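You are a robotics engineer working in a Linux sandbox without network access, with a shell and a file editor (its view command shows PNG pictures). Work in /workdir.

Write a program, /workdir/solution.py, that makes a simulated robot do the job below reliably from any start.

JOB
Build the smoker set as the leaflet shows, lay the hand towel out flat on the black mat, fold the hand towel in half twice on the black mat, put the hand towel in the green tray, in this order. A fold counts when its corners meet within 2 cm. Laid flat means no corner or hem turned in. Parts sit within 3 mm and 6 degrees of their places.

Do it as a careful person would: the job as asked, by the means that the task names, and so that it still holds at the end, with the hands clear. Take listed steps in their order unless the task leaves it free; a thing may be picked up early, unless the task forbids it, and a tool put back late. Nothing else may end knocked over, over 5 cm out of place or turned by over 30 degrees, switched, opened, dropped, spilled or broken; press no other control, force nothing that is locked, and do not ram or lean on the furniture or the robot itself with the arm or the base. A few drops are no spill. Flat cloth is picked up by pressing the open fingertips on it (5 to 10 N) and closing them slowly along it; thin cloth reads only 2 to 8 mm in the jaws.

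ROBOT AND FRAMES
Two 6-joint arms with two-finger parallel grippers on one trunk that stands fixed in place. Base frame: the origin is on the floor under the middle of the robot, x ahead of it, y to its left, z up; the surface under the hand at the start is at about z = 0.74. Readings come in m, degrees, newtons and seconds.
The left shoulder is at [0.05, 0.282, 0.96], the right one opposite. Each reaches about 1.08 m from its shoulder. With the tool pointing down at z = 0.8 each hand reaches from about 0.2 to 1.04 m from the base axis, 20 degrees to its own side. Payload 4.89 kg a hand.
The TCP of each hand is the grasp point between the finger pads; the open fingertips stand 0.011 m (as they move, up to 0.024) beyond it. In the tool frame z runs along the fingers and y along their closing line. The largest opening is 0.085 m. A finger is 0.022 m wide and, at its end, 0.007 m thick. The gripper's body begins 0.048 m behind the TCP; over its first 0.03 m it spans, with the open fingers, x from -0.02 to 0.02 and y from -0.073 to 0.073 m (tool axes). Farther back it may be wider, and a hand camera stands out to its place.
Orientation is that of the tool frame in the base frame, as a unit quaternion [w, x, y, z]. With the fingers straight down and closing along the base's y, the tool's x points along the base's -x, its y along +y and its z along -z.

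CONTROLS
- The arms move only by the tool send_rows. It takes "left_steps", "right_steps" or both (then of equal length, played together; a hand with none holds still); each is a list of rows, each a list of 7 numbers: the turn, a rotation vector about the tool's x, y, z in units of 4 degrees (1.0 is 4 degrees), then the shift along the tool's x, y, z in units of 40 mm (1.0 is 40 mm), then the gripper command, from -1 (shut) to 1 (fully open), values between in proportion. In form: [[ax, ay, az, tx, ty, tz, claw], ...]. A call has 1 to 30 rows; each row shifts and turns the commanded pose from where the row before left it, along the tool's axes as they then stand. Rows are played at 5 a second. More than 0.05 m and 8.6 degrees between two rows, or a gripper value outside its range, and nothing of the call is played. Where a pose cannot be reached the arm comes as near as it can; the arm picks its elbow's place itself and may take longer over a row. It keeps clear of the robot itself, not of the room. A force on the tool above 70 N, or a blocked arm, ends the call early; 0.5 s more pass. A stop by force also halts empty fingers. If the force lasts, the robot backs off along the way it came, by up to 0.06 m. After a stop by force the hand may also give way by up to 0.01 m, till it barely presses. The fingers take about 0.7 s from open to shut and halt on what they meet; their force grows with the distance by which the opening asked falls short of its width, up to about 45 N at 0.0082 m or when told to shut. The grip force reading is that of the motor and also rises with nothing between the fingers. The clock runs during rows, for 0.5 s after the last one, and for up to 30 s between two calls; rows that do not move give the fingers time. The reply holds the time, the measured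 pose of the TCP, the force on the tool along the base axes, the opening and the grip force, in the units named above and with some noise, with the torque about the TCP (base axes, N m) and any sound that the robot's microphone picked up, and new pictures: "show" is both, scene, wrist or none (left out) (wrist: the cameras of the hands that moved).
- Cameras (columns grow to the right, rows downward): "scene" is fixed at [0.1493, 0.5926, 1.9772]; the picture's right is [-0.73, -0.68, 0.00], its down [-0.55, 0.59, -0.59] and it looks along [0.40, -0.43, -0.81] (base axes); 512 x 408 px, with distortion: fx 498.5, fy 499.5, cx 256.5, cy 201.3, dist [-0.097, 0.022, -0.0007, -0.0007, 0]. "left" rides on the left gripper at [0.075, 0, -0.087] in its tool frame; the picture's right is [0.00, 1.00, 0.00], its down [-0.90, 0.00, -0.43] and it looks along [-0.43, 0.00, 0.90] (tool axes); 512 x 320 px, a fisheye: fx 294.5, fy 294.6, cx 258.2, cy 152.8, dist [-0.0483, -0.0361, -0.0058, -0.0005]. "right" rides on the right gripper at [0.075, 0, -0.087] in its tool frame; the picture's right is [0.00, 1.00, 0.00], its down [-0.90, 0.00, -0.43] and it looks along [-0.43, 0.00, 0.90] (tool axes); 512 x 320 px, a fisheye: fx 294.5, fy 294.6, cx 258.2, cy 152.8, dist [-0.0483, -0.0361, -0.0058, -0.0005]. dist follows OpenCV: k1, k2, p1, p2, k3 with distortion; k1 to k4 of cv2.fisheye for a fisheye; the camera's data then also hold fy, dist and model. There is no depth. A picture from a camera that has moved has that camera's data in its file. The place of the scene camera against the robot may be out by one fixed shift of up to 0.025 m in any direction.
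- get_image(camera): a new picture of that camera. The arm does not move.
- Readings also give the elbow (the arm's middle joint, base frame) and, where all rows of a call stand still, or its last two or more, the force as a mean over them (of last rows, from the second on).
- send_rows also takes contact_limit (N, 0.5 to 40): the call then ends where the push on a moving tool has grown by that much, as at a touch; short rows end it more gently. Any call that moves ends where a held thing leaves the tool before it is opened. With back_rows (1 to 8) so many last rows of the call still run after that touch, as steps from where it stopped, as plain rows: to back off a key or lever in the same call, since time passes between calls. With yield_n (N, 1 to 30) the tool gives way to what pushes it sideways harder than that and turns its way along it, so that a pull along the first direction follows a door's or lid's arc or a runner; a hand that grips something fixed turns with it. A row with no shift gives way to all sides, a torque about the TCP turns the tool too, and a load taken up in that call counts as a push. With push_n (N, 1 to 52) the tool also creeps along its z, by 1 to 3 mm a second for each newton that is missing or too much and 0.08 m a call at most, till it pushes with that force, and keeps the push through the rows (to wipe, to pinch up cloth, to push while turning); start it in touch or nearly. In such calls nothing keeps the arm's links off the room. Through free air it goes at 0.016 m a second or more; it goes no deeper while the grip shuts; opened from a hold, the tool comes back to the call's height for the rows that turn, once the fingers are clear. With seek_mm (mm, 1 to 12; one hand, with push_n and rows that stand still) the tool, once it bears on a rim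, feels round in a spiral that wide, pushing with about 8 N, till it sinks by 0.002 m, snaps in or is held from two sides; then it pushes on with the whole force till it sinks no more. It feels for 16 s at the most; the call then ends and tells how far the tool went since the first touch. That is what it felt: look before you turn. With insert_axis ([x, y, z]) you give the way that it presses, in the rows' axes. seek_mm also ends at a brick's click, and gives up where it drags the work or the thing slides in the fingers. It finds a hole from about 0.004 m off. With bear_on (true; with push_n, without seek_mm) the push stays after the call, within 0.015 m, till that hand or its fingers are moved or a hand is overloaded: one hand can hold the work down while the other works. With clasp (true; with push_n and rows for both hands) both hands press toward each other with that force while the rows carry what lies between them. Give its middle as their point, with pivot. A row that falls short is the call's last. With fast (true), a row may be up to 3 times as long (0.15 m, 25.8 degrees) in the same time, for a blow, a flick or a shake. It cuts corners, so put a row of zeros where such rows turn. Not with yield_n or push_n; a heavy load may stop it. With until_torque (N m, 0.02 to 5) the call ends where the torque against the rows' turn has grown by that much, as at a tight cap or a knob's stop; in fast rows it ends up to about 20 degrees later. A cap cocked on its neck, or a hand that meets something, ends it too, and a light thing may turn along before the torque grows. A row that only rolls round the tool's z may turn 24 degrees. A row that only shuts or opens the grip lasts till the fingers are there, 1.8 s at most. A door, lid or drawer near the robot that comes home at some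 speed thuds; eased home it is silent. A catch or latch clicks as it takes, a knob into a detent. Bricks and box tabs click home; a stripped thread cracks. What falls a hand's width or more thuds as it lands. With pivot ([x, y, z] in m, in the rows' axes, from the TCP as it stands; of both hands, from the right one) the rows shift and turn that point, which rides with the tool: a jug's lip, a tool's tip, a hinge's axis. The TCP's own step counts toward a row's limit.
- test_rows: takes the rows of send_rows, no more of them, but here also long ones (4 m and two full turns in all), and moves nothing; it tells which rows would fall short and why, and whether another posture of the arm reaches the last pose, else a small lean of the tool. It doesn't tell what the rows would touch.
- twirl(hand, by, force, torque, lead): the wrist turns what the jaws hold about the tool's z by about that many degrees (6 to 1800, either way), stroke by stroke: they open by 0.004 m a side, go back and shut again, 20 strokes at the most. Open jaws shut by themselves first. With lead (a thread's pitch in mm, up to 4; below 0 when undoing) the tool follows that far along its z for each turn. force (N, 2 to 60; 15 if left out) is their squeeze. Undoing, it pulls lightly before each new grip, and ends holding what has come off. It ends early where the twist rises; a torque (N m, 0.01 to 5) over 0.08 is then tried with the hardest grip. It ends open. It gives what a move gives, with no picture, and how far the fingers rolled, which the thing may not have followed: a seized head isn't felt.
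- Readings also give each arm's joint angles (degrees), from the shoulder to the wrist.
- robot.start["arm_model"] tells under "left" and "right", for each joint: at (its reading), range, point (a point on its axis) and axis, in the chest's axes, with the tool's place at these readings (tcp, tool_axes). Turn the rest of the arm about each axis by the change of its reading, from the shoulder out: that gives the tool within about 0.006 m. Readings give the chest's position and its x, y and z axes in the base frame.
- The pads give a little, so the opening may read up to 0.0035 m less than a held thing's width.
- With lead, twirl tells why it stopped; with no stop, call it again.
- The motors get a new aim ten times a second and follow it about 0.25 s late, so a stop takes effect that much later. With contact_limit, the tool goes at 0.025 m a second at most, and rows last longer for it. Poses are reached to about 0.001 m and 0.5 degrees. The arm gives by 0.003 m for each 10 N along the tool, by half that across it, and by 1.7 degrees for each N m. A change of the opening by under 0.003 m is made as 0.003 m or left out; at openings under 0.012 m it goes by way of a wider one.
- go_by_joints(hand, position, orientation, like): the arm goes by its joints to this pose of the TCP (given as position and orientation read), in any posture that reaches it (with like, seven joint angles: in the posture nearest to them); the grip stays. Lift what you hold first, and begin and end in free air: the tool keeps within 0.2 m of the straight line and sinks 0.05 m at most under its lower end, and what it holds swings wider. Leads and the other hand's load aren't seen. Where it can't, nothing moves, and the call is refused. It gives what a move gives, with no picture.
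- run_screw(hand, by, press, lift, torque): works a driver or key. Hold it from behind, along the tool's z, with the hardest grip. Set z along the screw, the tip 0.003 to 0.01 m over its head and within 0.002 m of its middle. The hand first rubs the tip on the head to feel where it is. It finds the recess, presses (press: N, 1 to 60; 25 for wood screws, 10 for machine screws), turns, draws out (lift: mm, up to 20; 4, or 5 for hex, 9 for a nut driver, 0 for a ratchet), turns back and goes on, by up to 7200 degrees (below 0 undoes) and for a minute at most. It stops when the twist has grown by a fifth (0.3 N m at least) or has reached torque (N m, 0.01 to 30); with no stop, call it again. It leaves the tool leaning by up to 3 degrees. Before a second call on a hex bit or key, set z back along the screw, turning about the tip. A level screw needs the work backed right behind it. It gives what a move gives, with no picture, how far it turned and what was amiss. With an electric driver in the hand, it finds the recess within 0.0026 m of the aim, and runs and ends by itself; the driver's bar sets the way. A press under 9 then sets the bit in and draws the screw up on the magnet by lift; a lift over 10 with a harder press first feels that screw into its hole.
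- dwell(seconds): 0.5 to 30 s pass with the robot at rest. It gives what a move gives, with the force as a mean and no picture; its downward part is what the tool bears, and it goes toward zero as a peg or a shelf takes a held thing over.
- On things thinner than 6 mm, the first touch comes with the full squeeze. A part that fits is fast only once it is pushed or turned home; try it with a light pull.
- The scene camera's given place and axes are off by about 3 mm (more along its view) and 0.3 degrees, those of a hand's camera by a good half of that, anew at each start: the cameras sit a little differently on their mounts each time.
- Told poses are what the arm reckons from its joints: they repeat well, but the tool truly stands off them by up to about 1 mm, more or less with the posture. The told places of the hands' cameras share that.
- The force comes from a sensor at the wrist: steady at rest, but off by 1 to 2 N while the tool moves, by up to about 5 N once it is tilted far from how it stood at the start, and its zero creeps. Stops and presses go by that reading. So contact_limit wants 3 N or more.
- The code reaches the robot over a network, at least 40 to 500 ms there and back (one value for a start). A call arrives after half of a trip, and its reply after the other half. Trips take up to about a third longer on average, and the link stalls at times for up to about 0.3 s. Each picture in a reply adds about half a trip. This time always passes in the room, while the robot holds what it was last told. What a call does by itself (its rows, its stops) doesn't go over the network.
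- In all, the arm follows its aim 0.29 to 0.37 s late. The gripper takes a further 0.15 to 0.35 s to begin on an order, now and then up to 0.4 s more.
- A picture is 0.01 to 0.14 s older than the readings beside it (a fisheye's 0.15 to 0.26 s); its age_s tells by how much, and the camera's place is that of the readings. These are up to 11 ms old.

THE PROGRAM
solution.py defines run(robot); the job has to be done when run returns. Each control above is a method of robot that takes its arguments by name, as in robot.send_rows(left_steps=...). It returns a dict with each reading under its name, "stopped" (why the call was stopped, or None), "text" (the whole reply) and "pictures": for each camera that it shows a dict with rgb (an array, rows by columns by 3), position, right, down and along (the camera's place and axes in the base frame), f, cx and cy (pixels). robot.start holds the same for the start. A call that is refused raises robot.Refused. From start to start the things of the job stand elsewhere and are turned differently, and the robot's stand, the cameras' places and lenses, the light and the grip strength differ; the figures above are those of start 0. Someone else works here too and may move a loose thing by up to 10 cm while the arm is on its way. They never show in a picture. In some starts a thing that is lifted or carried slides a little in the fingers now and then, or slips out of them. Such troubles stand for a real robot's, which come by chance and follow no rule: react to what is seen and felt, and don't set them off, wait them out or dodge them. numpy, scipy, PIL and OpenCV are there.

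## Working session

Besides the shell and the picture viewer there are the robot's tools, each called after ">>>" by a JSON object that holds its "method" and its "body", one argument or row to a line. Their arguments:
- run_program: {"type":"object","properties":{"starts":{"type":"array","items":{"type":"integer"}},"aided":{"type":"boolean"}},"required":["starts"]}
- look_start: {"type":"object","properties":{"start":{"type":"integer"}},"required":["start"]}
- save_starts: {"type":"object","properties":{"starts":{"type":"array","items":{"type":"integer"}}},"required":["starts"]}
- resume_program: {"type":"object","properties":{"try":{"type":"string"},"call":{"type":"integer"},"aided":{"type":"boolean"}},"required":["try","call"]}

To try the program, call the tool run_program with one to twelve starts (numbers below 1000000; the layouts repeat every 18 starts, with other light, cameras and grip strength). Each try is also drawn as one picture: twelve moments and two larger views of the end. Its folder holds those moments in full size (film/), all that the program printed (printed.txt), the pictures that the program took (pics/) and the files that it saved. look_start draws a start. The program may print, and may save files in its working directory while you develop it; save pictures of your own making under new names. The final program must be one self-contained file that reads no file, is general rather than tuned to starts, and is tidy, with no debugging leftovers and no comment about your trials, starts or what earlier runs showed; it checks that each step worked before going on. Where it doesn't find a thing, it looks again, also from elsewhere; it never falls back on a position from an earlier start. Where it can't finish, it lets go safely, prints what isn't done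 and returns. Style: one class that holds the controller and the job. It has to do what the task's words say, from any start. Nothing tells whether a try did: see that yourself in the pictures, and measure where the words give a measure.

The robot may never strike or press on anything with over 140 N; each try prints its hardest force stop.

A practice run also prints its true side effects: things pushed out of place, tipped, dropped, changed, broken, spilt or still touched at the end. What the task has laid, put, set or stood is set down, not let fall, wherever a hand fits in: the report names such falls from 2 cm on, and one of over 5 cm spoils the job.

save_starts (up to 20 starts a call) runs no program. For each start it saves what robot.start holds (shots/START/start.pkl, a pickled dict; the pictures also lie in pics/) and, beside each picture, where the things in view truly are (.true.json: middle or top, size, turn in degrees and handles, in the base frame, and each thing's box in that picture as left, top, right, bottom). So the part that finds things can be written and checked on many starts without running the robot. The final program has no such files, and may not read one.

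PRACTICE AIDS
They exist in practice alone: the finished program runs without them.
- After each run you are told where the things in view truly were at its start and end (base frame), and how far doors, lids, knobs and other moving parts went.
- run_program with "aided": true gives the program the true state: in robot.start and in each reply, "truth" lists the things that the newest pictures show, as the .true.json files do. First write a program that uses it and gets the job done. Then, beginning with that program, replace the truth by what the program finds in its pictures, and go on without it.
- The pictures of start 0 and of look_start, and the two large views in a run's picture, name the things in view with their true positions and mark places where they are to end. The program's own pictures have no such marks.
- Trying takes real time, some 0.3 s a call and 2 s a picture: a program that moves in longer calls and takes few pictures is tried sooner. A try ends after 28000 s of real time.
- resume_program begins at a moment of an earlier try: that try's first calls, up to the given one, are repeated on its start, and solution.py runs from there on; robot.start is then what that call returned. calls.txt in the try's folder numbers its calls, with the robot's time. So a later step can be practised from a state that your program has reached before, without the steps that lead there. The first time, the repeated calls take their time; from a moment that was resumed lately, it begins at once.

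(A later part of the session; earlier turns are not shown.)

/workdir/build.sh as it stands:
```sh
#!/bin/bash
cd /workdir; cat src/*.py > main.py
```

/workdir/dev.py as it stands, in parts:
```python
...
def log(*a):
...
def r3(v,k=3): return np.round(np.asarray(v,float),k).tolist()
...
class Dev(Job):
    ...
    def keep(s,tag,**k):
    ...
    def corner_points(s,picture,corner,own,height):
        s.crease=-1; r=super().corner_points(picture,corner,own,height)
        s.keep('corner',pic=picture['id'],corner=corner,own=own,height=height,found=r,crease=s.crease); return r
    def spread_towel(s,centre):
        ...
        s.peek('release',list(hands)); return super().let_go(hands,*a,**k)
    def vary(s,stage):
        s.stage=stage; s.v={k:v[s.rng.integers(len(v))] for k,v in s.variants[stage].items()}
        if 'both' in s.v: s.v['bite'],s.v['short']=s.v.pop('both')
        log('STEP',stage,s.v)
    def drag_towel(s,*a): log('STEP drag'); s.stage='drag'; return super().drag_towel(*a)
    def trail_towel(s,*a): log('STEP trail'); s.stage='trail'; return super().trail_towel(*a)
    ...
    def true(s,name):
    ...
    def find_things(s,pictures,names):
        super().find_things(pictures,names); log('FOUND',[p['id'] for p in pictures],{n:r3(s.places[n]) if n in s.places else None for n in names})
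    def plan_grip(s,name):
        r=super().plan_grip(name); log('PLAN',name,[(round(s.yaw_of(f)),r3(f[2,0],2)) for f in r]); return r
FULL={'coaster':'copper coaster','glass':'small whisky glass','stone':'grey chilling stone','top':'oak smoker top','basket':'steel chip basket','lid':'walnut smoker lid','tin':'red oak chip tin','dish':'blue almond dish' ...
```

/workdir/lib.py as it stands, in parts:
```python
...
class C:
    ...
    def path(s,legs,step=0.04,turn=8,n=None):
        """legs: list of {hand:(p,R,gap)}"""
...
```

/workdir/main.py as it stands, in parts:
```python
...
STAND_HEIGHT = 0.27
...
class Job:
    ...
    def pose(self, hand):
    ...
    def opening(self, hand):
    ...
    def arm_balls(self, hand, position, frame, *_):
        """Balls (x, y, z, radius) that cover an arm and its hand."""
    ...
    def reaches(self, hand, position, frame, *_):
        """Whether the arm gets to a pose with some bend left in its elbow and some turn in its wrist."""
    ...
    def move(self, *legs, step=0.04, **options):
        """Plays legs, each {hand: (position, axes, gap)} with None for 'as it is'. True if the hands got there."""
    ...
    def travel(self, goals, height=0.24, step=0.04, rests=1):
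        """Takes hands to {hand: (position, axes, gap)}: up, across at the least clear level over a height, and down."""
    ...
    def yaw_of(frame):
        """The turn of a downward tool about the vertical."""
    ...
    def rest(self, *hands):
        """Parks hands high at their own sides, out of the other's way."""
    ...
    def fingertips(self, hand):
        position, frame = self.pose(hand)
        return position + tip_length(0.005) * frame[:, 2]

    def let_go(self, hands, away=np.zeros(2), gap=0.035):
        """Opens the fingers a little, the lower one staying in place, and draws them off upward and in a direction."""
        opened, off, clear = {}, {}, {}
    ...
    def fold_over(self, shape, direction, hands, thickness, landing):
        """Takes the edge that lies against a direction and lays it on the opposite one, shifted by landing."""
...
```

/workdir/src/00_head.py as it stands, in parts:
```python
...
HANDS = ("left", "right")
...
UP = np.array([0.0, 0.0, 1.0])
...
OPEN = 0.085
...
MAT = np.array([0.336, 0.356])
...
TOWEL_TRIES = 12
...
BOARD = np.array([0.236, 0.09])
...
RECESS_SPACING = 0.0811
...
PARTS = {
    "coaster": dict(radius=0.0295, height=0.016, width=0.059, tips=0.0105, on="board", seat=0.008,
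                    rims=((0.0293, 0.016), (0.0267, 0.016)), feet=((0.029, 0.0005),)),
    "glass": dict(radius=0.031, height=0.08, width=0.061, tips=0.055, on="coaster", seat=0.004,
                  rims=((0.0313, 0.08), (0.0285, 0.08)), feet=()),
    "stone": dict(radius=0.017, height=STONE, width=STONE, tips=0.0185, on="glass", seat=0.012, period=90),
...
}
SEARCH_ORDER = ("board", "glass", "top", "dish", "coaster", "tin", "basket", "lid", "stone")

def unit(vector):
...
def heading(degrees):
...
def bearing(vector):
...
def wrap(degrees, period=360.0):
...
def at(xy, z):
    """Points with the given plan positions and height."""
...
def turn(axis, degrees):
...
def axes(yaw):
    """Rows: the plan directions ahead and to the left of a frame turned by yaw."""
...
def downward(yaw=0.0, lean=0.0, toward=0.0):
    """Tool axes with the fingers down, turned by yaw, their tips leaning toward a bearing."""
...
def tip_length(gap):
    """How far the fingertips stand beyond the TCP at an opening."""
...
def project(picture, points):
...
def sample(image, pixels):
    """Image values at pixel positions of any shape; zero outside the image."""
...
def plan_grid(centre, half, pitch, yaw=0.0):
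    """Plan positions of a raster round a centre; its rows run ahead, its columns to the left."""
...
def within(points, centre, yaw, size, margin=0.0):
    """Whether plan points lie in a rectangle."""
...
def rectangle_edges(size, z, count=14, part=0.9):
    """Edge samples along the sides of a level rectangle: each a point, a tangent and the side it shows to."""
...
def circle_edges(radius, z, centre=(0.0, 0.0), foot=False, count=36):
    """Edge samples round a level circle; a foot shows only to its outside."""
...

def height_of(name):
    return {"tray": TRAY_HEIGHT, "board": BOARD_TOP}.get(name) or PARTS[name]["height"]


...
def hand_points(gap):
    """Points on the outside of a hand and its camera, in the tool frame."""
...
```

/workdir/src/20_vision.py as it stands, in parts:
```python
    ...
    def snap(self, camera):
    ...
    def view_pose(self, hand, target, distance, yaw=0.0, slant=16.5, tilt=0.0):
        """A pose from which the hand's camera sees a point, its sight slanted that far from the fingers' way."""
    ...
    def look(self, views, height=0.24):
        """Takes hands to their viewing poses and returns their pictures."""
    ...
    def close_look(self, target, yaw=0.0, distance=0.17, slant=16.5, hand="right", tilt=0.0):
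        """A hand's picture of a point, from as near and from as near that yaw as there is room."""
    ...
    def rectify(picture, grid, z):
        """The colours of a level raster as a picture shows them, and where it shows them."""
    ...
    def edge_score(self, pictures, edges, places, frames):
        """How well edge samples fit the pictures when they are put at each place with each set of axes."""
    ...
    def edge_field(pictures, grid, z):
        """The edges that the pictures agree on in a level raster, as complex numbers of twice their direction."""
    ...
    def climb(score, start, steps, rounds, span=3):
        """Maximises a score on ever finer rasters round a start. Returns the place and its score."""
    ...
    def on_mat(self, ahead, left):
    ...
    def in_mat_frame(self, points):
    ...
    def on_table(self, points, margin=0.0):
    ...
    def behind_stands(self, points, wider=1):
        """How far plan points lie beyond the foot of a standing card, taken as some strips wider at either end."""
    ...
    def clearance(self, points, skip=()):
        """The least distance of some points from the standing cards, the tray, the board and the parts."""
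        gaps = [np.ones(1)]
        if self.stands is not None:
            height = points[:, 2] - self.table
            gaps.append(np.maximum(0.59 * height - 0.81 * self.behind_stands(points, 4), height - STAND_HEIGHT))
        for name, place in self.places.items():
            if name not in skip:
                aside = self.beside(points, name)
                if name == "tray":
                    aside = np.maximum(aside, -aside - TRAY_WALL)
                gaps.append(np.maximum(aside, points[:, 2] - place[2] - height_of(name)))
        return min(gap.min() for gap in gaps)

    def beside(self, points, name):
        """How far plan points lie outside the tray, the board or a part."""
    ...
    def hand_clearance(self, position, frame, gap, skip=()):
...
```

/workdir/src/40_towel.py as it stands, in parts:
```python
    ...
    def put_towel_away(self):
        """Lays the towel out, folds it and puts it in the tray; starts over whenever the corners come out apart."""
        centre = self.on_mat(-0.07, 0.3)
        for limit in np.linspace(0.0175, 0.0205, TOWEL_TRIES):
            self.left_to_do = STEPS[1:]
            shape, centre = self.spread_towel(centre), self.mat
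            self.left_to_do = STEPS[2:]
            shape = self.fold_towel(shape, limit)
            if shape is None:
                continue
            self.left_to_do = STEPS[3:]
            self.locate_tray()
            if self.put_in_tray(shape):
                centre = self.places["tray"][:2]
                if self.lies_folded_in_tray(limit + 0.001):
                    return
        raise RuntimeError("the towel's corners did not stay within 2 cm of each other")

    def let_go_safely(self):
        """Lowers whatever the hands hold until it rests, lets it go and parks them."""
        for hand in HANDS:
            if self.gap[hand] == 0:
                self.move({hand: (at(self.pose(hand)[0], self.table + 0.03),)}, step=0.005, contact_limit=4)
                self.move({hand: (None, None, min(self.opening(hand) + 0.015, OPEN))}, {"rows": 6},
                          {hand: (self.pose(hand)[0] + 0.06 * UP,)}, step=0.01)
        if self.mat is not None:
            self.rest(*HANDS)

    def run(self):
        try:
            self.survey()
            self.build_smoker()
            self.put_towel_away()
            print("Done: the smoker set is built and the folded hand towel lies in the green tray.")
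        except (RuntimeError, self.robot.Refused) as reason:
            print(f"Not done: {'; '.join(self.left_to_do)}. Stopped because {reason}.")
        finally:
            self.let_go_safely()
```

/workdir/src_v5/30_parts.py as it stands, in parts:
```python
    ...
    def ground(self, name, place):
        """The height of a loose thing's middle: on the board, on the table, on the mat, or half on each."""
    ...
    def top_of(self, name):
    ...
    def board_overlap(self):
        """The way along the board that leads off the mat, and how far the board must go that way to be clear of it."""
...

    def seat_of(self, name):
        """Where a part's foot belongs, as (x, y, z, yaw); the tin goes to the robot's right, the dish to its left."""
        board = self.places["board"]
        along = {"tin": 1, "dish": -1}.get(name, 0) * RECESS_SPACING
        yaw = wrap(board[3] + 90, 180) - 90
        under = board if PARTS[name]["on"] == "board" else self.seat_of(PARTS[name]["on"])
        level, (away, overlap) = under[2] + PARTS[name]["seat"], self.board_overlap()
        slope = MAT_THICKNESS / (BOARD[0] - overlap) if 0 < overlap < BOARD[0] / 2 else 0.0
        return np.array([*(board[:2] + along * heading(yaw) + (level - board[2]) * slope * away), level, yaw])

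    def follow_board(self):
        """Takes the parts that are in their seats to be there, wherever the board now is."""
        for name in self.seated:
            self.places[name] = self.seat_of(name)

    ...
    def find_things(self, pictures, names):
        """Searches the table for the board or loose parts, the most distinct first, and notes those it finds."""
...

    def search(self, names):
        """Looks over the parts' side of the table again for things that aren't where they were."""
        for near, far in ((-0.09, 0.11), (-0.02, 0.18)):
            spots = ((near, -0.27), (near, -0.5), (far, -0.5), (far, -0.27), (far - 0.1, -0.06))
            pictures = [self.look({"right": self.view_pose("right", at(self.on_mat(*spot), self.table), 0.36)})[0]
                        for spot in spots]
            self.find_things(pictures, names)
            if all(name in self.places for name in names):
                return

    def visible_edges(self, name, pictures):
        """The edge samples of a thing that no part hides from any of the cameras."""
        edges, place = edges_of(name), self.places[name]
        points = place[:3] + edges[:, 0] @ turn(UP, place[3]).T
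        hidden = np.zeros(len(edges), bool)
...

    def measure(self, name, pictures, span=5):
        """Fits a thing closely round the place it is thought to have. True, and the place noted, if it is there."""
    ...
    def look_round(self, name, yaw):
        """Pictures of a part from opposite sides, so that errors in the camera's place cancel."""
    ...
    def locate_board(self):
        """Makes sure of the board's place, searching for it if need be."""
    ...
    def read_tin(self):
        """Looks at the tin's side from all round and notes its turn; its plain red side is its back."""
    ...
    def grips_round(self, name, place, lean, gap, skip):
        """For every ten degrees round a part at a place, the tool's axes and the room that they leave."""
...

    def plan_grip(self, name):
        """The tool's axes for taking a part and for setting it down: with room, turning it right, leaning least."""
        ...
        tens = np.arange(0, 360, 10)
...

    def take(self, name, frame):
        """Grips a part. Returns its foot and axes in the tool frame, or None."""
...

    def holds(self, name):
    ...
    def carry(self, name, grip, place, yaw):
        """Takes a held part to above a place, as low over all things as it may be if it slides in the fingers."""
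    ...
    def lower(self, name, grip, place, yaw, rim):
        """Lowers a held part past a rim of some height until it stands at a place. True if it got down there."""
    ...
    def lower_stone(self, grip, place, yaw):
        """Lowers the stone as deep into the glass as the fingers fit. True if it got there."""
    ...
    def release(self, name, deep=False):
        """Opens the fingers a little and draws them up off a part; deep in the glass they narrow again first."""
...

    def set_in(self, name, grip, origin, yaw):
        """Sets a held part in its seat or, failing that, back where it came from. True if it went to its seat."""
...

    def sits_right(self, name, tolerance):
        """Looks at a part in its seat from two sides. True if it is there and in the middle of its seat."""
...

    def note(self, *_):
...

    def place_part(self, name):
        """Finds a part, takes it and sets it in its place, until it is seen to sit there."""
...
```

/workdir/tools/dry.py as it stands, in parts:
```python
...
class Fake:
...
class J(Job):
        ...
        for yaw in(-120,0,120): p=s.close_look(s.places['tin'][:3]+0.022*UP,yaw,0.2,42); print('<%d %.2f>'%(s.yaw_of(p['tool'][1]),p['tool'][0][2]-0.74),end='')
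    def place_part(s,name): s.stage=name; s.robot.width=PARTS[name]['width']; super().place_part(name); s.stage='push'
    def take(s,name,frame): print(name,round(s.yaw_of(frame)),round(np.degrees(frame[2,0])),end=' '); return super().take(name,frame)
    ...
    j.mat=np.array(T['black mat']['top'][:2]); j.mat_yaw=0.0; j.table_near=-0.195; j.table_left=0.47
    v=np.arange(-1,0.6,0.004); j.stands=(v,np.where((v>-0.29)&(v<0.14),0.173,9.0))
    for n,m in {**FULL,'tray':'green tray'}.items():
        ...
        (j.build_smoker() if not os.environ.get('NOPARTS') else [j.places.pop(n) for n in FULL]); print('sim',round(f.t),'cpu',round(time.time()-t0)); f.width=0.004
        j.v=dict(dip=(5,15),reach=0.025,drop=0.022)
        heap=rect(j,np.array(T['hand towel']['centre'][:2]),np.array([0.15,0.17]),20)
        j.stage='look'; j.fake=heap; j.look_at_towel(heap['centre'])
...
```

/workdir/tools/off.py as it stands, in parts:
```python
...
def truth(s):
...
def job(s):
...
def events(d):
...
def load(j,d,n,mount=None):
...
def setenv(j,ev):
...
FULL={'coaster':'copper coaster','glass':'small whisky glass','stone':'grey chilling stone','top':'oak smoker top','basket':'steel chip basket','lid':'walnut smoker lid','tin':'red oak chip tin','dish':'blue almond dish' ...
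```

```bash
cd /workdir; python3 - <<'E'
def sub(f,a,b,n=1):
    s=open(f).read(); assert s.count(a)>=1,(f,a); assert n==0 or s.count(a)==n,(f,a,s.count(a)); open(f,'w').write(s.replace(a,b))
H,V,P,T='src/00_head.py','src/20_vision.py','src/30_parts.py','src/40_towel.py'
sub(T,'np.linspace(0.0175, 0.0205, TOWEL_TRIES)','np.linspace(0.0175, 0.019, TOWEL_TRIES)')
sub(H,'''SEARCH_ORDER =''','''# The round parts, should one fall over: its outline as (radius, height) from the foot up, and the tilts it rests at.
PROFILES = {
    "coaster": ((0.0293, 0), (0.0293, 0.016)),
    "glass": ((0.0245, 0), (0.0313, 0.08)),
    "top": ((0.0275, 0), (0.0275, 0.008), (0.0365, 0.008), (0.0365, 0.018), (0.0223, 0.018), (0.0223, 0.038)),
    "basket": ((0.0122, 0), (0.0122, 0.012), (0.0168, 0.012), (0.0168, 0.023)),
    "lid": ((0.0225, 0), (0.0225, 0.02), (0.009, 0.02), (0.009, 0.034)),
    "tin": ((0.0205, 0), (0.0213, 0.047)),
    "dish": ((0.0206, 0), (0.025, 0.028)),
}
RESTING_TILTS = {"coaster": (90, 180), "glass": (85, 180), "top": (42, 90, 125, 180), "basket": (69, 90, 180),
                 "lid": (90, 134, 180), "tin": (89, 180), "dish": (81, 180)}
SEARCH_ORDER =''')
sub(H,'''def height_of(name):''','''def radius_at(name, heights):
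    radii, levels = np.transpose(PROFILES[name])
    return np.interp(heights, levels, radii, left=0, right=0)


def outline_from(name, eye):
    """The edge samples that a round part shows to an eye; both are in the part's own frame."""
    edges = [circle_edges(radius, z, count=int(1000 * radius)) for radius, z in PROFILES[name]]
    heights = np.arange(0.002, PARTS[name]["height"], 0.006)
    for swing in np.array([-1, 1]) * np.degrees(np.arccos(min(1, PARTS[name]["radius"] / np.hypot(*eye[:2])))):
        side = at(np.outer(radius_at(name, heights), heading(bearing(eye) + swing)), heights)
        edges.append(np.stack([side, UP + 0 * side, 0 * side], 1))
    edges = np.concatenate(edges)
    rays = edges[:, 0] + unit(eye - edges[:, 0]) * np.arange(0.002, 0.04, 0.002)[:, None, None]
    return edges[np.all(np.linalg.norm(rays[..., :2], axis=-1) > radius_at(name, rays[..., 2]) - 0.0005, 0)]


def resting_foot(name, ground, axis):
    """Where the middle of a round part's foot is when the part rests over a point with its axis that way."""
    lift = max(radius * np.hypot(*axis[:2]) - z * axis[2] for radius, z in PROFILES[name])
    return ground + at(-axis * PARTS[name]["height"] / 2, lift)


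def height_of(name):''')
s=open(P).read()
a=s.index('    def seat_of('); b=s.index('    def follow_board(')
s=s[:a]+'''    def seat_of(self, name):
        """Where a part's foot belongs, as (x, y, z, yaw); the tin goes to the robot's right, the dish to its left."""
        board = self.places["board"]
        along = {"tin": 1, "dish": -1}.get(name, 0) * RECESS_SPACING
        yaw = wrap(board[3] + 90, 180) - 90
        under = board if PARTS[name]["on"] == "board" else self.seat_of(PARTS[name]["on"])
        return np.array([*(board[:2] + along * heading(yaw)), under[2] + PARTS[name]["seat"], yaw])

'''+s[b:]
a=s.index('    def search('); b=s.index('    def visible_edges(')
s=s[:a]+'''    def search(self, names):
        """Looks over the parts' side of the table for things that aren't where they were. Returns the pictures."""
        taken = []
        for near, far in ((-0.09, 0.11), (-0.02, 0.18)):
            spots = ((near, -0.04), (near, -0.27), (near, -0.5), (far, -0.5), (far, -0.27), (far - 0.06, -0.06))
            pictures = [self.look({"right": self.view_pose("right", at(self.on_mat(*spot), self.table), 0.36)})[0]
                        for spot in spots]
            self.find_things(pictures, names)
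            taken += pictures
            if all(name in self.places for name in names):
                break
        return taken

'''+s[b:]
a=s.index('    def plan_grip('); b=s.index('    def take(')
s=s[:a]+'''    def plan_grip(self, name, goal):
        """The tool's axes for taking a part and for setting it down: with room, turning it right, leaning least."""
        width, ends = PARTS[name]["width"], (self.places[name], goal)
        tower = [] if name in ("tin", "dish") else self.seated
        skips = [[name, "board", *tower] if self.beside(end, "board") < 0 else [name] for end in ends]
        tens = np.arange(0, 360, 10)
        unturned = np.abs(wrap(tens[:, None] - tens, PARTS[name].get("period", 10)))
        plans = []
        for lean in (0, 6, -6, 12, -12, 18, 24, 30):
            takes, take_rooms = self.grips_round(name, ends[0], lean, min(width + 0.018, OPEN), skips[0])
            leaves, leave_rooms = self.grips_round(name, ends[1], lean, width + 0.012, skips[1])
            if name == "stone":
                take_rooms[tens % 90 > 0] = -1
            room = np.minimum.outer(take_rooms, leave_rooms)
            worth = np.where(room > 0.003, 0.5, 0) + room + 0.1 * np.add.outer(take_rooms, leave_rooms) - unturned / 1000
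            pair = np.unravel_index(worth.argmax(), worth.shape)
            plans.append((worth[pair], room[pair], takes[pair[0]], leaves[pair[1]]))
            if room[pair] > 0.003 and unturned[pair] == 0:
                break
        _, room, *frames = max(plans, key=lambda plan: plan[0])
        return frames if room > -0.004 else None

'''+s[b:]
a=s.index('    def set_in('); b=s.index('    def sits_right(')
s=s[:a]+'''    def set_down(self, name, grip, place, yaw):
        """Stands a held part at a free place and lets it go."""
        if self.holds(name) and self.carry(name, grip, place, yaw):
            self.lower(name, grip, place, yaw, 0.0)
        if self.holds(name):
            self.places[name] = place
        self.release(name)

    def set_in(self, name, grip, origin, yaw):
        """Sets a held part in its seat or, failing that, back where it came from. True if it went to its seat."""
        origin_yaw, seat = self.yaw_of(self.pose("right")[1]), self.seat_of(name)
        rim = self.top_of("basket" if name == "lid" else PARTS[name]["on"])[2] - seat[2]
        arrived = self.carry(name, grip, seat, yaw)
        board = self.places["board"]
        if arrived and self.measure("board", [self.snap("right")], 3):
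            moved = self.places["board"] - board
            if np.linalg.norm(moved[:2]) < 0.0025 and abs(moved[3]) < 1.5:
                self.places["board"] = board
                if self.lower_stone(grip, seat, yaw) if name == "stone" else self.lower(name, grip, seat, yaw, rim):
                    self.places[name] = seat
                    self.release(name, name == "stone")
                    return True
        self.set_down(name, grip, origin, origin_yaw)
        return False

'''+s[b:]
a=s.index('    def place_part(')
s=s[:a]+'''    def locate_part(self, name, goal):
        """Makes sure of a loose part's place, searching for it and standing it up if need be."""
        pictures = []
        for _ in range(9):
            if name in self.places:
                frames = self.plan_grip(name, goal)
                if self.measure(name, self.look_round(name, self.yaw_of(frames[0]) if frames else 0.0)):
                    return
                del self.places[name]
            if pictures and name in PROFILES and self.stand_up(name, pictures):
                pictures = []
            else:
                pictures = self.search([other for other in PARTS if other not in self.seated])
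        raise RuntimeError(f"the {name} was not found standing on the table")

    def pick_up(self, name, goal):
        """Grips a part so that it can be set down at a goal. Returns the grip or None, and the hand's yaw there."""
        frames = self.plan_grip(name, goal)
        if frames is None:
            raise RuntimeError(f"there is no room to handle the {name}")
        return self.take(name, frames[0]), self.yaw_of(frames[1])

    def place_part(self, name):
        """Finds a part, takes it and sets it in its place, until it is seen to sit there."""
        known = False
        for attempt in range(8):
            if not known:
                self.locate_part(name, self.seat_of(name))
                if name == "tin" and self.places[name][2] != self.seat_of(name)[2]:
                    self.read_tin()
            origin = self.places[name]
            grip, yaw = self.pick_up(name, self.seat_of(name))
            known = grip is not None and self.set_in(name, grip, origin, yaw)
            if grip is not None and not known:
                self.locate_board()
                known = name not in self.places
                self.places.setdefault(name, self.seat_of(name))
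            if known and self.sits_right(name, 0.0022 + 0.0001 * attempt):
                self.seated.append(name)
                return
            known = known and name in self.places
        raise RuntimeError(f"the {name} could not be set in its place")

    def free_place(self, name, near, room):
        """A level place for a part, near a point, with some room round it, and out of the board's way off the mat."""
        away, overlap = self.board_overlap()
        spots = plan_grid(self.on_mat(0, -0.22), (0.14, 0.34), 0.02, self.mat_yaw).reshape(-1, 2)
        spots = spots[within(spots, self.mat, self.mat_yaw, MAT, -0.04) | ~within(spots, self.mat, self.mat_yaw, MAT, 0.04)]

        def worth(spot):
            free = min(self.clearance(at([spot], self.table), [name]), self.beside(spot - overlap * away, "board"))
            return min(free, room) - 0.1 * np.linalg.norm(spot - near[:2])

        spot = max(spots, key=worth)
        return np.array([*spot, self.ground(name, spot), 0.0])

    def move_aside(self, name):
        goal = self.free_place(name, self.places[name], 0.07)
        self.locate_part(name, goal)
        grip, yaw = self.pick_up(name, goal)
        if grip is not None:
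            self.set_down(name, grip, goal, yaw)
        self.locate_part(name, goal)

    def clear_mat(self):
        """Pushes the board off the mat, if it lies on it, with the fingertips against its end; parts make way first."""
        for _ in range(10):
            board, (away, distance) = self.places["board"], self.board_overlap()
            if distance < 0.005:
                return
            frame, gap = downward(bearing(away)), 0.05
            start = at(board[:2] - away * (BOARD[0] / 2 + 0.021), self.table + 0.006 + tip_length(gap))
            moving = np.concatenate([start + hand_points(gap) @ frame.T,
                                     at(board[:2] + rectangle_edges(BOARD, 0, part=1)[:, 0, :2] @ axes(board[3]), self.table)])
            swept = moving + np.linspace(0, distance + 0.014, 12)[:, None, None] * at(away, 0)
            in_the_way = [name for name in PARTS if name in self.places and name not in self.seated
                          and np.any((self.beside(swept, name) < 0.01) & (swept[..., 2] < self.top_of(name)[2] + 0.01))]
            if in_the_way:
                self.move_aside(in_the_way[0])
                continue
            self.travel({"right": (start + 0.04 * UP, frame, gap)}, 0.2)
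            if self.move({"right": (start,)}, step=0.005, contact_limit=5):
                self.move({"right": (start + at(away, 0) * (distance + 0.014),)}, step=0.004, contact_limit=20)
            end = self.pose("right")[0]
            self.move({"right": (end - at(away, 0) * 0.012,)}, {"right": (end + at(-0.012 * away, 0.04),)}, step=0.012)
            board[:2] += away * max(0, (end - start)[:2] @ away - 0.01)
            board[2] = self.ground("board", board)
            self.follow_board()
            self.locate_board()
        raise RuntimeError("the board could not be moved off the mat")

    def build_smoker(self):
        self.rest("left")
        self.locate_board()
        self.clear_mat()
        for name in PARTS:
            self.place_part(name)
        self.clear_mat()
'''
open(P,'w').write(s)
open('src/35_fallen.py','w').write('''
    # ------------------------------------------------------------------ standing a fallen part up

    def odd_spots(self, pictures, count):
        """The plan places where the pictures show edges of all directions, though nothing is known to be there."""
        grid = plan_grid(self.on_mat(0.06, -0.28), (0.28, 0.48), 0.002, self.mat_yaw)
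        views = []
        for picture in pictures:
            field = self.edge_field([picture], grid, self.table + 0.015)
            busy = ndimage.gaussian_filter(np.abs(field), 7) - np.abs(ndimage.gaussian_filter(field, 7))
            views.append(np.ma.array(busy, mask=~ndimage.minimum_filter(self.rectify(picture, grid, self.table + 0.015)[1], 11)))
        busy = np.ma.median(np.ma.stack(views), 0).filled(0)
        free = self.on_table(grid, 0.01) & (self.behind_stands(grid) < -0.01)
        for name in self.places.keys() - {"board"}:
            free &= self.beside(grid, name) > 0.008
        peaks = np.argwhere(free & (busy == ndimage.maximum_filter(busy * free, 15)))
        return grid[tuple(peaks[np.argsort(-busy[tuple(peaks.T)])[:count]].T)]

    def fit_fallen(self, name, pictures, spot, tilts, bearings, step):
        """Fits a fallen part round a spot. Returns the best fit's score, spot, tilt and the bearing of its top."""
        fits = []
        for tilt, toward in itertools.product(tilts, bearings):
            if tilt == 180 and toward != bearings[0]:
                continue
            frame = turn(UP, toward) @ turn([0, 1, 0], tilt)
            foot = resting_foot(name, at(spot, self.ground(name, spot)), frame[:, 2])
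            views = [([picture], outline_from(name, (picture["position"] - foot) @ frame)) for picture in pictures]
            found, score = self.climb(lambda feet: np.mean([self.edge_score(*view, feet, frame) for view in views], 0),
                                      foot, (step, step, 0), 2, 6)
            fits.append((score, spot + (found - foot)[:2], tilt, toward))
        return max(fits, key=lambda fit: fit[0])

    def find_fallen(self, name, pictures):
        """Finds a part that lies on its side or upside down. Returns the middle of its foot and its axis, or None."""
        tilts, step, fits = RESTING_TILTS[name], PARTS[name]["radius"] / 8, []
        for spot in self.odd_spots(pictures, 10):
            point = at(spot, self.table)
            seeing = [picture for picture in pictures if sample(picture["clear"], project(picture, point[None]))[0] > 0.99]
            seeing.sort(key=lambda picture: np.linalg.norm(picture["position"] - point))
            if seeing:
                fits.append(self.fit_fallen(name, seeing[:3], spot, tilts, range(0, 360, 20), step))
        self.note("FALLEN?", name, [(fit[0], *fit[1], *fit[2:]) for fit in sorted(fits, key=lambda fit: -fit[0])[:4]])
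        for _, spot, *_ in sorted(fits, key=lambda fit: -fit[0])[:3]:
            close = [self.close_look(at(spot, self.table + 0.03), yaw, 0.19) for yaw in (-110, 0, 110)]
            _, spot, tilt, toward = self.fit_fallen(name, close, spot, tilts, range(0, 360, 12), 0.002)
            score, spot, tilt, toward = self.fit_fallen(name, close, spot, [tilt], range(toward - 9, toward + 10, 3), 0.0007)
            self.note("FALLEN", name, score, spot * 1000, tilt, toward)
            if score > 0.3:
                axis = turn(UP, toward) @ turn([0, 1, 0], tilt) @ UP
                return resting_foot(name, at(spot, self.ground(name, spot)), axis), axis
        return None

    def has_room(self, position, frame, width, floor):
        """Whether the right hand, shut to a width or opened from it, and its arm are clear of all things at a pose."""
        if (position + hand_points(width) @ frame.T)[:, 2].min() < floor + 0.0025:
            return False
        wrist = self.arm_balls("right", position, frame)[18:45, :3]
        return (self.reaches("right", position, frame) and self.reaches("right", position + 0.06 * UP, frame)
                and wrist[:, 2].min() > floor + 0.08 and self.clearance(wrist) > 0.07
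                and self.hand_clearance(position, frame, min(width + 0.02, OPEN)) > 0.002)

    def plan_righting(self, name, foot, axis, place, aim):
        """The width at which to grip a fallen part, and the poses for taking it and setting it down at a place.

        The hand swings about the fingers' closing line, so that the part's tilt comes as near an aim as there is room for.
        """
        heights = np.arange(0.0005, PARTS[name]["height"], 0.001)
        heights = heights[radius_at(name, heights) > radius_at(name, heights).max() - 0.003]
        width, core = 2 * radius_at(name, heights).mean(), foot + np.outer(heights, axis)
        floor, tip, plans = self.ground(name, core.mean(0)), tip_length(width), []
        yaws = bearing(axis) + np.arange(0, 360, 180 if abs(axis[2]) < 0.99 else 30)
        for yaw, lean, aside, depth in itertools.product(yaws, range(-60, 41, 10), (0, -0.006, 0.006), (0.01, 0.006, 0.003, 0)):
            frame = downward(yaw, lean, yaw)
            position = core.mean(0) - frame @ (aside, 0, tip - depth)
            across, _, along = ((core - position) @ frame).T
            hold = min(12, np.count_nonzero((np.abs(across) < 0.0105) & (along < tip - 0.001)))
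            if hold >= 4 and self.has_room(position, frame, width, floor):
                for last in range(-60, 41, 5):
                    tilt = np.degrees(np.arccos(np.clip((downward(yaw, last, yaw) @ frame.T @ axis)[2], -1, 1)))
                    miss = min(20 * PARTS[name]["height"] * abs(tilt - aim), 45 + abs(last - lean))
                    plans.append((miss - 1.5 * hold + 100 * (abs(aside) - depth), position, frame, last))
        for _, position, frame, last in sorted(plans, key=lambda plan: plan[0]):
            for yaw in sorted(range(-165, 180, 30), key=lambda yaw: abs(abs(yaw) - 90)):
                leave = downward(yaw, last, yaw)
                goal = resting_foot(name, place[:3], leave @ frame.T @ axis) + leave @ frame.T @ (position - foot)
                if self.has_room(goal, leave, width, place[2]):
                    return width, (position, frame), (goal, leave)
        raise RuntimeError(f"there is no room to stand the fallen {name} up")

    def turn_over(self, name, foot, axis, aim):
        """Takes a part that lies with its axis some way and sets it down on the mat, as near a tilt as can be."""
        place = self.free_place(name, self.on_mat(-0.02, -0.03), 0.14)
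        width, (position, frame), (goal, leave) = self.plan_righting(name, foot, axis, place, aim)
        self.note("RIGHTING", name, width * 1000, self.yaw_of(frame), np.degrees(np.arcsin(frame[2, 0])), self.yaw_of(leave), np.degrees(np.arcsin(leave[2, 0])), place, (leave @ frame.T @ axis))
        gap = min(width + 0.02, OPEN)
        if (self.travel({"right": (position + 0.06 * UP, frame, gap)}, 0.2)
                and self.move({"right": (position, frame)}, step=0.005, contact_limit=5)):
            self.move({"right": (position, frame, 0.0), "rows": 4}, {"rows": 4})
        if self.gap["right"] == 0 and abs(self.opening("right") - width) < 0.007:
            self.move({"right": (position + 0.03 * UP,)}, step=0.008)
            if self.travel({"right": (goal + 0.025 * UP, leave)}, 0.14, 0.02):
                self.move({"right": (goal - 0.006 * UP, leave)}, step=0.002, contact_limit=4)
                self.places[name] = place
        self.let_go_of_load("right", gap)

    def stand_up(self, name, pictures):
        """Turns a fallen part upright, or from upside down onto its side. False if none is found."""
        fallen = self.find_fallen(name, pictures)
        if fallen is not None:
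            self.turn_over(name, *fallen, 90 if fallen[1][2] < -0.9 else 0)
        return fallen is not None

    def let_go_of_load(self, hand, gap):
        """Lowers what a hand holds until it rests, opens the fingers and draws them up."""
        position = self.pose(hand)[0]
        if self.gap[hand] == 0 and self.opening(hand) > 0.0012 and not self.state["stopped"]:
            self.move({hand: (at(position, min(position[2], self.table + 0.02)),)}, step=0.005, contact_limit=4)
        self.move({hand: (None, None, gap), "rows": 4}, {"rows": 6}, {hand: (self.pose(hand)[0] + 0.07 * UP,)}, step=0.01)
''')
s=open(T).read()
a=s.index('    def let_go_safely('); b=s.index('    def run(')
s=s[:a]+'''    def let_go_safely(self):
        """Sets down whatever the hands hold and parks them."""
        for hand in HANDS:
            if self.gap[hand] == 0:
                self.let_go_of_load(hand, min(self.opening(hand) + 0.015, OPEN))
        if self.mat is not None:
            self.rest(*HANDS)

'''+s[b:]
open(T,'w').write(s)
E
./build.sh; cat > tools/tfall.py <<'E'
import sys,time
sys.path.insert(0,'/workdir/tools')
from off import *
# tfall.py run name first last : candidates and fits from saved search pictures
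def case(d,name,a,b):
    d='/workdir/runs/'+d; j=job(0); setenv(j,events(d)[0]); pics=[load(j,d,n) for n in range(a,b+1)]
    j.places=pickle.load(open(f'{d}/p{b:03d}.pkl','rb'))['places']; j.places.pop(name,None)
    t=pics[-1]['truth'][FULL[name]]; print(d[-11:],name,t['centre'],t['tilt'],t['yaw'],list(j.places))
    t0=time.time(); spots=j.odd_spots(pics,10); print('spots',np.round(np.linalg.norm(spots-t['centre'][:2],axis=1)*1000),round(time.time()-t0))
    j.note=lambda *a:print(*[x if isinstance(x,str) else np.round(x,3).tolist() for x in a])
    def stop(*a): raise StopIteration
    j.close_look=stop
    try: j.find_fallen(name,pics)
    except StopIteration: print('cpu',round(time.time()-t0))
if __name__=='__main__':
    for a in sys.argv[1:]:
        d,n,x,y=a.split(':'); case(d,n,int(x),int(y))
E
grep -n "FOUND" runs/013_start54/log.txt runs/013_start69/log.txt runs/009_start5/log.txt | cut -c1-100; ls runs/009_start5 | head -5
```

```text
runs/013_start54/log.txt:13:FOUND [2, 5, 7, 9, 11] {'board': [0.844, -0.32, 0.74, 80.25]}
runs/013_start54/log.txt:14:FOUND [2, 5, 7, 9, 11] {'coaster': [0.673, -0.216, 0.74, 0.0], 'glass': 
runs/013_start54/log.txt:148:FOUND [41, 42, 43, 44, 45] {'top': [0.636, -0.343, 0.74, 0.0], 'basket'
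runs/013_start54/log.txt:165:FOUND [48, 49, 50, 51, 52] {'top': [0.727, -0.356, 0.74, 0.0], 'basket'
runs/013_start54/log.txt:233:FOUND [67, 68, 69, 70, 71] {'basket': None, 'lid': [0.591, -0.198, 0.74
runs/013_start54/log.txt:244:FOUND [72, 73, 74, 75, 76] {'basket': None, 'lid': [0.591, -0.199, 0.74
runs/013_start69/log.txt:13:FOUND [2, 5, 7, 9, 11] {'board': [0.791, -0.292, 0.74, 88.5]}
runs/013_start69/log.txt:14:FOUND [2, 5, 7, 9, 11] {'coaster': [0.654, -0.267, 0.74, 0.0], 'glass': 
runs/013_start69/log.txt:146:FOUND [41, 42, 43, 44, 45] {'top': [0.673, -0.309, 0.74, 0.0], 'basket'
runs/013_start69/log.txt:187:FOUND [54, 55, 56, 57, 58] {'top': [0.699, -0.353, 0.74, 0.0], 'basket'
runs/013_start69/log.txt:255:FOUND [73, 74, 75, 76, 77] {'basket': None, 'lid': [0.561, -0.244, 0.74
runs/013_start69/log.txt:266:FOUND [78, 79, 80, 81, 82] {'basket': None, 'lid': [0.563, -0.243, 0.74
runs/009_start5/log.txt:13:FOUND [2, 5, 7, 9, 11] {'board': [0.876, -0.269, 0.74, 175.875]}
runs/009_start5/log.txt:14:FOUND [2, 5, 7, 9, 11] {'coaster': [0.652, -0.488, 0.74, 0.0], 'glass': [
runs/009_start5/log.txt:65:FOUND [19, 20, 21, 22, 23] {'glass': None, 'stone': [0.665, -0.154, 0.74,
runs/009_start5/log.txt:76:FOUND [24, 25, 26, 27, 28] {'glass': None, 'stone': [0.665, -0.154, 0.74,
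calls.txt
events.pkl
film
film.png
log.txt
```

```bash
cd /workdir; python3 tools/tfall.py 013_start54:basket:67:76 013_start69:basket:73:82 009_start5:glass:19:28 2>&1 | tail -20
```

```text
013_start54 basket [0.766, -0.152, 0.751] 180 17.0 ['board', 'tray', 'coaster', 'glass', 'stone', 'top', 'dish', 'tin', 'lid']
spots [  3. 156. 409. 141. 180. 199. 380. 101. 418. 188.] 0
FALLEN? basket [[0.329, 0.767, -0.154, 180.0, 0.0], [0.268, 0.571, -0.172, 90.0, 180.0], [0.261, 0.571, -0.214, 90.0, 180.0], [0.216, 0.923, -0.153, 69.0, 0.0]]
cpu 4
013_start69 basket [0.723, -0.113, 0.757] 68 -167.0 ['board', 'tray', 'coaster', 'glass', 'stone', 'top', 'dish', 'tin', 'lid']
spots [  7. 370. 131. 181. 392. 334. 354. 101. 362. 149.] 0
FALLEN? basket [[0.301, 0.547, 0.227, 69.0, 260.0], [0.279, 0.722, -0.113, 69.0, 100.0], [0.233, 0.589, 0.202, 69.0, 340.0], [0.227, 0.87, -0.154, 69.0, 0.0]]
cpu 4
/009_start5 glass [0.655, -0.386, 0.768] 85 -16.0 ['board', 'tray', 'coaster', 'top', 'dish', 'tin', 'basket', 'lid', 'stone']
spots [681. 248. 224. 169.   8. 335. 285.  34. 194. 341.] 0
FALLEN? glass [[0.309, 0.515, 0.316, 85.0, 260.0], [0.245, 0.88, -0.271, 180.0, 0.0], [0.216, 0.5, -0.073, 85.0, 180.0], [0.195, 0.655, -0.384, 85.0, 260.0]]
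cpu 3
```

```bash
cd /workdir; python3 - <<'E'
def sub(f,a,b,n=1):
    s=open(f).read(); assert s.count(a)>=1,(f,a); assert n==0 or s.count(a)==n,(f,a,s.count(a)); open(f,'w').write(s.replace(a,b))
F='src/35_fallen.py'
sub(F,'plan_grid(self.on_mat(0.06, -0.28), (0.28, 0.48), 0.002, self.mat_yaw)','plan_grid(self.on_mat(0.06, -0.31), (0.28, 0.45), 0.002, self.mat_yaw)')
sub(F,'''                self.move({"right": (goal - 0.006 * UP, leave)}, step=0.002, contact_limit=4)
''','')
sub(F,'''        position = self.pose(hand)[0]
        if self.gap[hand] == 0 and self.opening(hand) > 0.0012 and not self.state["stopped"]:
            self.move({hand: (at(position, min(position[2], self.table + 0.02)),)}, step=0.005, contact_limit=4)
''','''        position, frame = self.pose(hand)
        if self.gap[hand] == 0 and self.opening(hand) > 0.0012:
            height = (position + hand_points(self.opening(hand)) @ frame.T)[:, 2].min() - self.table
            self.move({hand: (position - height * UP,)}, step=0.003, contact_limit=4)
''')
sub(F,'''            if score > 0.3:''','''            if score > 0.27:''')
D='dev.py'
s=open(D).read()
a=s.index('    def vary('); b=s.index('    def drag_towel(')
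s=s[:a]+'''    def fold_over(s,shape,direction,hands,thickness,landing):
        s.stage='fold1' if len(hands)==2 else 'fold2'; s.v=dict(landing=landing@axes(shape['yaw']).T); log('STEP',s.stage,r3(s.v['landing'],4)); return super().fold_over(shape,direction,hands,thickness,landing)
    def put_in_tray(s,shape): s.stage='tray'; log('STEP tray'); return super().put_in_tray(shape)
    def hang_and_lay(s,*a): s.stage='lay'; log('STEP lay'); return super().hang_and_lay(*a)
    def survey(s): super().survey(); s.keep('survey')
    def build_smoker(s): super().build_smoker(); log('BUILT',s.robot.t)
    def fit_fallen(s,name,pictures,spot,tilts,bearings,step):
        r=super().fit_fallen(name,pictures,spot,tilts,bearings,step)
        if step==0.0007: s.keep('fallen',name=name,pics=[p['id'] for p in pictures],fit=r); log('FALLENTRUE',[p['id'] for p in pictures],s.true(name))
        return r
    def find_fallen(s,name,pictures):
        s.keep('fsearch',name=name,pics=[p['id'] for p in pictures]); return super().find_fallen(name,pictures)
'''+s[b:]
s=s.replace("s.crease=-1; r=","r=").replace(",crease=s.crease","")
s=s.replace('''    def plan_grip(s,name):
        r=super().plan_grip(name); log('PLAN',name,[(round(s.yaw_of(f)),r3(f[2,0],2)) for f in r]); return r''','''    def plan_grip(s,name,goal):
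        r=super().plan_grip(name,goal); log('PLAN',name,[(round(s.yaw_of(f)),r3(f[2,0],2)) for f in r or []]); return r''')
s=s.replace("super().find_things(pictures,names); log(","super().find_things(pictures,names); log(")
open(D,'w').write(s)
R='tools/dry.py'
sub(R,"        j.v=dict(dip=(5,15),reach=0.025,drop=0.022)\n","        if os.environ.get('NOTOWEL'): print(f.bad); continue\n")
sub(R,"    def place_part(s,name):","    def move_aside(s,name): s.stage=name; s.robot.width=PARTS[name]['width']; super().move_aside(name); print('ASIDE',name,np.round(s.in_mat_frame(s.places[name]),2)); s.stage='push'\n    def place_part(s,name):")
sub(R,"j.stands=(v,np.where((v>-0.29)&(v<0.14),0.173,9.0))","j.stands=(v,np.where((v>-0.29)&(v<0.186)|(v<-0.59),0.173,9.0))")
E
./build.sh; cd tools; (NOTOWEL=1 python3 dry.py 0 1 2 3 4 5 6 7 8 > /tmp/d1.txt 2>&1 &  NOTOWEL=1 python3 dry.py 9 10 11 12 13 14 15 16 17 > /tmp/d2.txt 2>&1; wait); cat /tmp/d1.txt /tmp/d2.txt | grep -v '^$' | sed 's/<[^>]*>//g' | cut -c1-330; NOPARTS=1 python3 dry.py 1 14 | cut -c1-500
```

```text
== 0 coaster 10 0 glass 0 0 stone -10 0 top -10 0 basket 10 0 lid 10 0 tin -140 0 dish -20 -6 sim 409 cpu 4
{}
== 1 coaster 10 0 glass -30 0 stone 76 0 top -10 0 basket 10 0 lid 10 0 tin -75 0 dish -30 -6 sim 374 cpu 4
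{}
== 2 coaster -80 0 glass 0 0 stone 11 0 top -10 0 basket 10 0 lid 10 0 tin 89 0 dish -20 -6 sim 362 cpu 4
{}
== 3 coaster -20 0 glass 0 0 stone 93 0 top 0 0 basket 10 0 lid -30 0 tin -143 0 dish -10 -6 sim 389 cpu 4
{}
== 4 lid 50 0 ASIDE lid [ 0.1 -0.5]
coaster 10 0 glass -20 0 stone 10 0 top 0 0 basket 20 0 lid -10 0 tin -10 0 dish 0 -6 sim 437 cpu 4
{('push', 'right', 'clear'): -0.009}
== 5 coaster -20 0 glass 0 0 stone -33 0 top 0 0 basket 10 0 lid 10 0 ot.width=PARTS[name]['width']; super().place_part(name); s.stage='push'
                                                                              ~~~~~~~~~~~~~~~~~~^^^^^^
  File "/workdir/main.py", line 1104, in place_part
    grip, yaw = self.pick_up(name, self.seat_of(name))
                ~~~~~~~~~~~~^^^^^^^^^^^^^^^^^^^^^^^^^^
  File "/workdir/main.py", line 1092, in pick_up
    raise RuntimeError(f"there is no room to handle the {name}")
RuntimeError: there is no room to handle the tin
sim 324 {}
== 6 coaster -20 0 glass -10 0 stone 26 0 top -10 0 basket 10 0 lid 10 0 tin 102 0 dish -20 -6 sim 359 cpu 3
{}
== 7 coaster 60 0 glass -10 0 stone 5 0 top -20 0 basket 10 0 lid 10 0 tin 140 0 dish -10 -6 sim 371 cpu 3
{}
== 8 coaster 10 0 glass 20 0 stone 1 0 top 0 0 basket 20 0 lid -50 0 tin 103 0 dish -20 -6 sim 394 cpu 4
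{(None, 'right', 'clear'): -0.009}
== 9 coaster -130 0 glass -10 0 stone -55 0 top 0 0 basket 10 0 lid 0 0 tin -95 0 dish -20 -6 sim 383 cpu 4
{}
== 10 coaster -20 0 glass -30 0 stone -90 0 top -10 0 basket 10 0 lid -30 0 tin 118 0 dish -20 0 sim 406 cpu 4
{}
== 11 coaster 40 0 glass 10 0 stone -21 0 top -10 0 basket -20 0 lid 0 0 tin 84 0 dish -30 -6 sim 392 cpu 4
{}
== 12 coaster -20 0 glass 0 0 stone -33 0 top -10 0 basket 0 0 lid 0 0 tin -115 0 t.width=PARTS[name]['width']; super().place_part(name); s.stage='push'
                                                                              ~~~~~~~~~~~~~~~~~~^^^^^^
  File "/workdir/main.py", line 1104, in place_part
    grip, yaw = self.pick_up(name, self.seat_of(name))
                ~~~~~~~~~~~~^^^^^^^^^^^^^^^^^^^^^^^^^^
  File "/workdir/main.py", line 1092, in pick_up
    raise RuntimeError(f"there is no room to handle the {name}")
RuntimeError: there is no room to handle the dish
sim 376 {}
== 13 coaster -20 0 glass -20 0 stone -3 0 top -20 0 basket 10 0 lid 30 0 tin -4 0 dish -10 -6 sim 361 cpu 3
{}
== 14 coaster 0 0 glass -20 0 stone 17 0 top -10 0 basket 10 -6 lid -20 0 tin 38 0 dish 0 -6 sim 360 cpu 3
{}
== 15 coaster -30 0 glass -10 0 stone 102 0 top -10 0 basket 10 0 lid 10 0 tin -169 0 dish -20 -6 sim 406 cpu 4
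{}
== 16 coaster 60 0 glass 30 0 stone 55 0 top 30 0 basket 40 0 lid 50 0 tin -34 0 dish 20 6 sim 406 cpu 4
{}
== 17 coaster -40 0 glass 10 0 stone 7 0 top -30 0 basket 10 0 lid -10 0 tin -116 0 dish -10 -6 sim 370 cpu 3
{}

== 1 sim 0 cpu 0
lean 35 <-89 16 0.071><89 16 0.071><89 16 0.071><-89 16 0.071>lean 35 <-89 16 0.083><89 16 0.083>True <-89 16 0.083><89 16 0.083>sim 260 {}

== 14 sim 0 cpu 0
lean 35 <-89 16 0.071><89 16 0.071><89 16 0.071><-89 12 0.074>lean 35 <-89 16 0.083><89 16 0.083>True <-89 16 0.083><89 16 0.083>sim 262 {}
```

```bash
cd /workdir; python3 - <<'E'
def sub(f,a,b,n=1):
    s=open(f).read(); assert s.count(a)>=1,(f,a); assert n==0 or s.count(a)==n,(f,a,s.count(a)); open(f,'w').write(s.replace(a,b))
sub('src/20_vision.py','''            gaps.append(np.maximum(0.59 * height - 0.81 * self.behind_stands(points, 4), height - STAND_HEIGHT))
''','''            for wider, aside in ((1, -1.0), (5, 0.008)):
                before = 0.59 * height - 0.81 * self.behind_stands(points, wider)
                gaps.append(np.maximum(np.maximum(before, height - STAND_HEIGHT), aside))
''')
E
./build.sh; cd tools; (NOTOWEL=1 python3 dry.py 5 16 > /tmp/d1.txt 2>&1 &  NOTOWEL=1 python3 dry.py 12 > /tmp/d2.txt 2>&1; wait); cat /tmp/d1.txt /tmp/d2.txt | grep -v '^$' | cut -c1-330
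cat > dryfall.py <<'E'
import sys; sys.argv=sys.argv[:1]
from dry import *
rng=np.random.default_rng(1)
for s in (1,14,16):
  for name in PROFILES:
    for tilt in RESTING_TILTS[name]:
        j0=job(s); f=Fake(j0.state); j=J(f); f.j=j; T=truth(s); t0=time.time()
        j.mat=np.array(T['black mat']['top'][:2]); j.mat_yaw=0.0; j.table_near=-0.195; j.table_left=0.47
        v=np.arange(-1,0.6,0.004); j.stands=(v,np.where((v>-0.29)&(v<0.186)|(v<-0.59),0.173,9.0))
        for n,m in {**FULL,'tray':'green tray'}.items():
            t=T.get(m) or dict(centre=j.mat+[0.17,0.32],yaw=0); j.places[n]=np.array([*t['centre'][:2],0.74,t['yaw'] if n in('board','stone','tin','tray') else 0.0])
        for n in PARTS:
            if n==name: break
            j.seated.append(n)
        j.follow_board(); p=j.places.pop(name); j.rest('left'); j.stage=name
        axis=turn(UP,rng.uniform(0,360))@turn([0,1,0],tilt)@UP; foot=resting_foot(name,p[:3],axis)
        def note(tag,n,w,y1,l1,y2,l2,pl,ax): f.width=w/1000; print('%s%d:%d,%d>%d,%d t%d'%(n[:3],tilt,y1,l1,y2,l2,np.degrees(np.arccos(min(1,ax[2])))),end=' ')
        j.note=note
        try: j.turn_over(name,foot,axis,90 if tilt==180 else 0); print(f.bad or '',end='| ')
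        except RuntimeError as e: print(name,tilt,'NOROOM',end='| ')
  print()
E
time python3 dryfall.py
```

```text
== 5 coaster -20 0 glass 0 0 stone -33 0 top 0 0 basket 10 0 lid 10 0 <-119 0.08><0 0.08><119 0.08>tin -123 0 dish -30 0 sim 427 cpu 4
{}
== 16 coaster 60 0 glass 30 0 stone 55 0 top 30 0 basket 40 0 lid 50 0 <-119 0.08><0 0.08><119 0.08>tin -34 0 dish 20 -18 sim 401 cpu 4
{}
== 12 coaster -20 0 glass 0 0 stone -33 0 top -10 0 basket 0 0 lid 0 0 <-119 0.08><0 0.08><119 0.08>tin -115 0 t.width=PARTS[name]['width']; super().place_part(name); s.stage='push'
                                                                              ~~~~~~~~~~~~~~~~~~^^^^^^
  File "/workdir/main.py", line 1106, in place_part
    grip, yaw = self.pick_up(name, self.seat_of(name))
                ~~~~~~~~~~~~^^^^^^^^^^^^^^^^^^^^^^^^^^
  File "/workdir/main.py", line 1094, in pick_up
    raise RuntimeError(f"there is no room to handle the {name}")
RuntimeError: there is no room to handle the dish
sim 376 {}
coa90:4,-39>-104,44 t4 | coa180:-137,-29>-74,59 t90 | gla85:-128,-29>-104,54 t0 | gla180:41,49>-104,-39 t90 | top42:112,39>-104,0 t1 | top90:-27,-29>-74,59 t0 | top125:117,-39>-74,59 t24 | top180:-152,59>-104,-29 t90 | bas69:17,-29>-104,39 t0 | bas90:9,49>-104,-39 t0 | bas180:91,-29>-104,54 t94 | lid90:13,-29>-104,59 t0 | lid134:118,59>-104,-39 t33 | lid180:43,-29>-104,59 t90 | tin89:-70,-29>-104,59 t0 | tin180:-136,59>-104,-29 t90 | dis81:48,59>-104,-19 t0 | dis180:-154,59>-104,-29 t90 | 
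coa90:-106,-39>-104,54 t4 | coa180:-145,-29>-74,59 t90 | gla85:-89,59>-104,-24 t0 | gla180:-139,-29>-74,59 t90 | top42:-5,-39>-104,0 t1 | top90:-6,49>-74,-39 t0 | top125:-13,49>-74,-39 t34 | top180:-39,59>-104,-29 t90 | bas69:14,-9>104,59 t0 | basket 90 NOROOM| bas180:-62,-9>104,59 t109 | lid90:-10,29>-74,-39 t19 | lid134:5,-39>104,59 t33 | lid180:101,49>-74,-39 t90 | tin89:44,-29>-104,59 t0 | tin180:39,-29>-104,59 t90 | dis81:40,-19>-104,59 t0 | dis180:30,59>-104,-29 t90 | 
coa90:-165,-29>-164,49 t9 | coa180:-19,-29>-74,49 t99 | gla85:-14,-29>-104,54 t0 | gla180:142,-29>-74,59 t90 | top42:-129,19>74,-19 t1 | top90:126,-29>-74,59 t0 | top125:33,-39>-74,59 t24 | top180:153,59>74,-29 t90 | bas69:-57,29>74,-39 t0 | bas90:-176,49>74,-39 t0 | bas180:3,-29>-74,54 t94 | lid90:-88,59>74,-29 t0 | lid134:53,49>74,-39 t43 | lid180:-4,59>74,-29 t90 | tin89:65,-39>-104,49 t0 | tin180:-16,59>74,-29 t90 | dis81:68,39>74,-39 t0 | dis180:-101,59>74,-29 t89 | 
real	0m55.785s
user	0m55.922s
sys	0m0.052s
```

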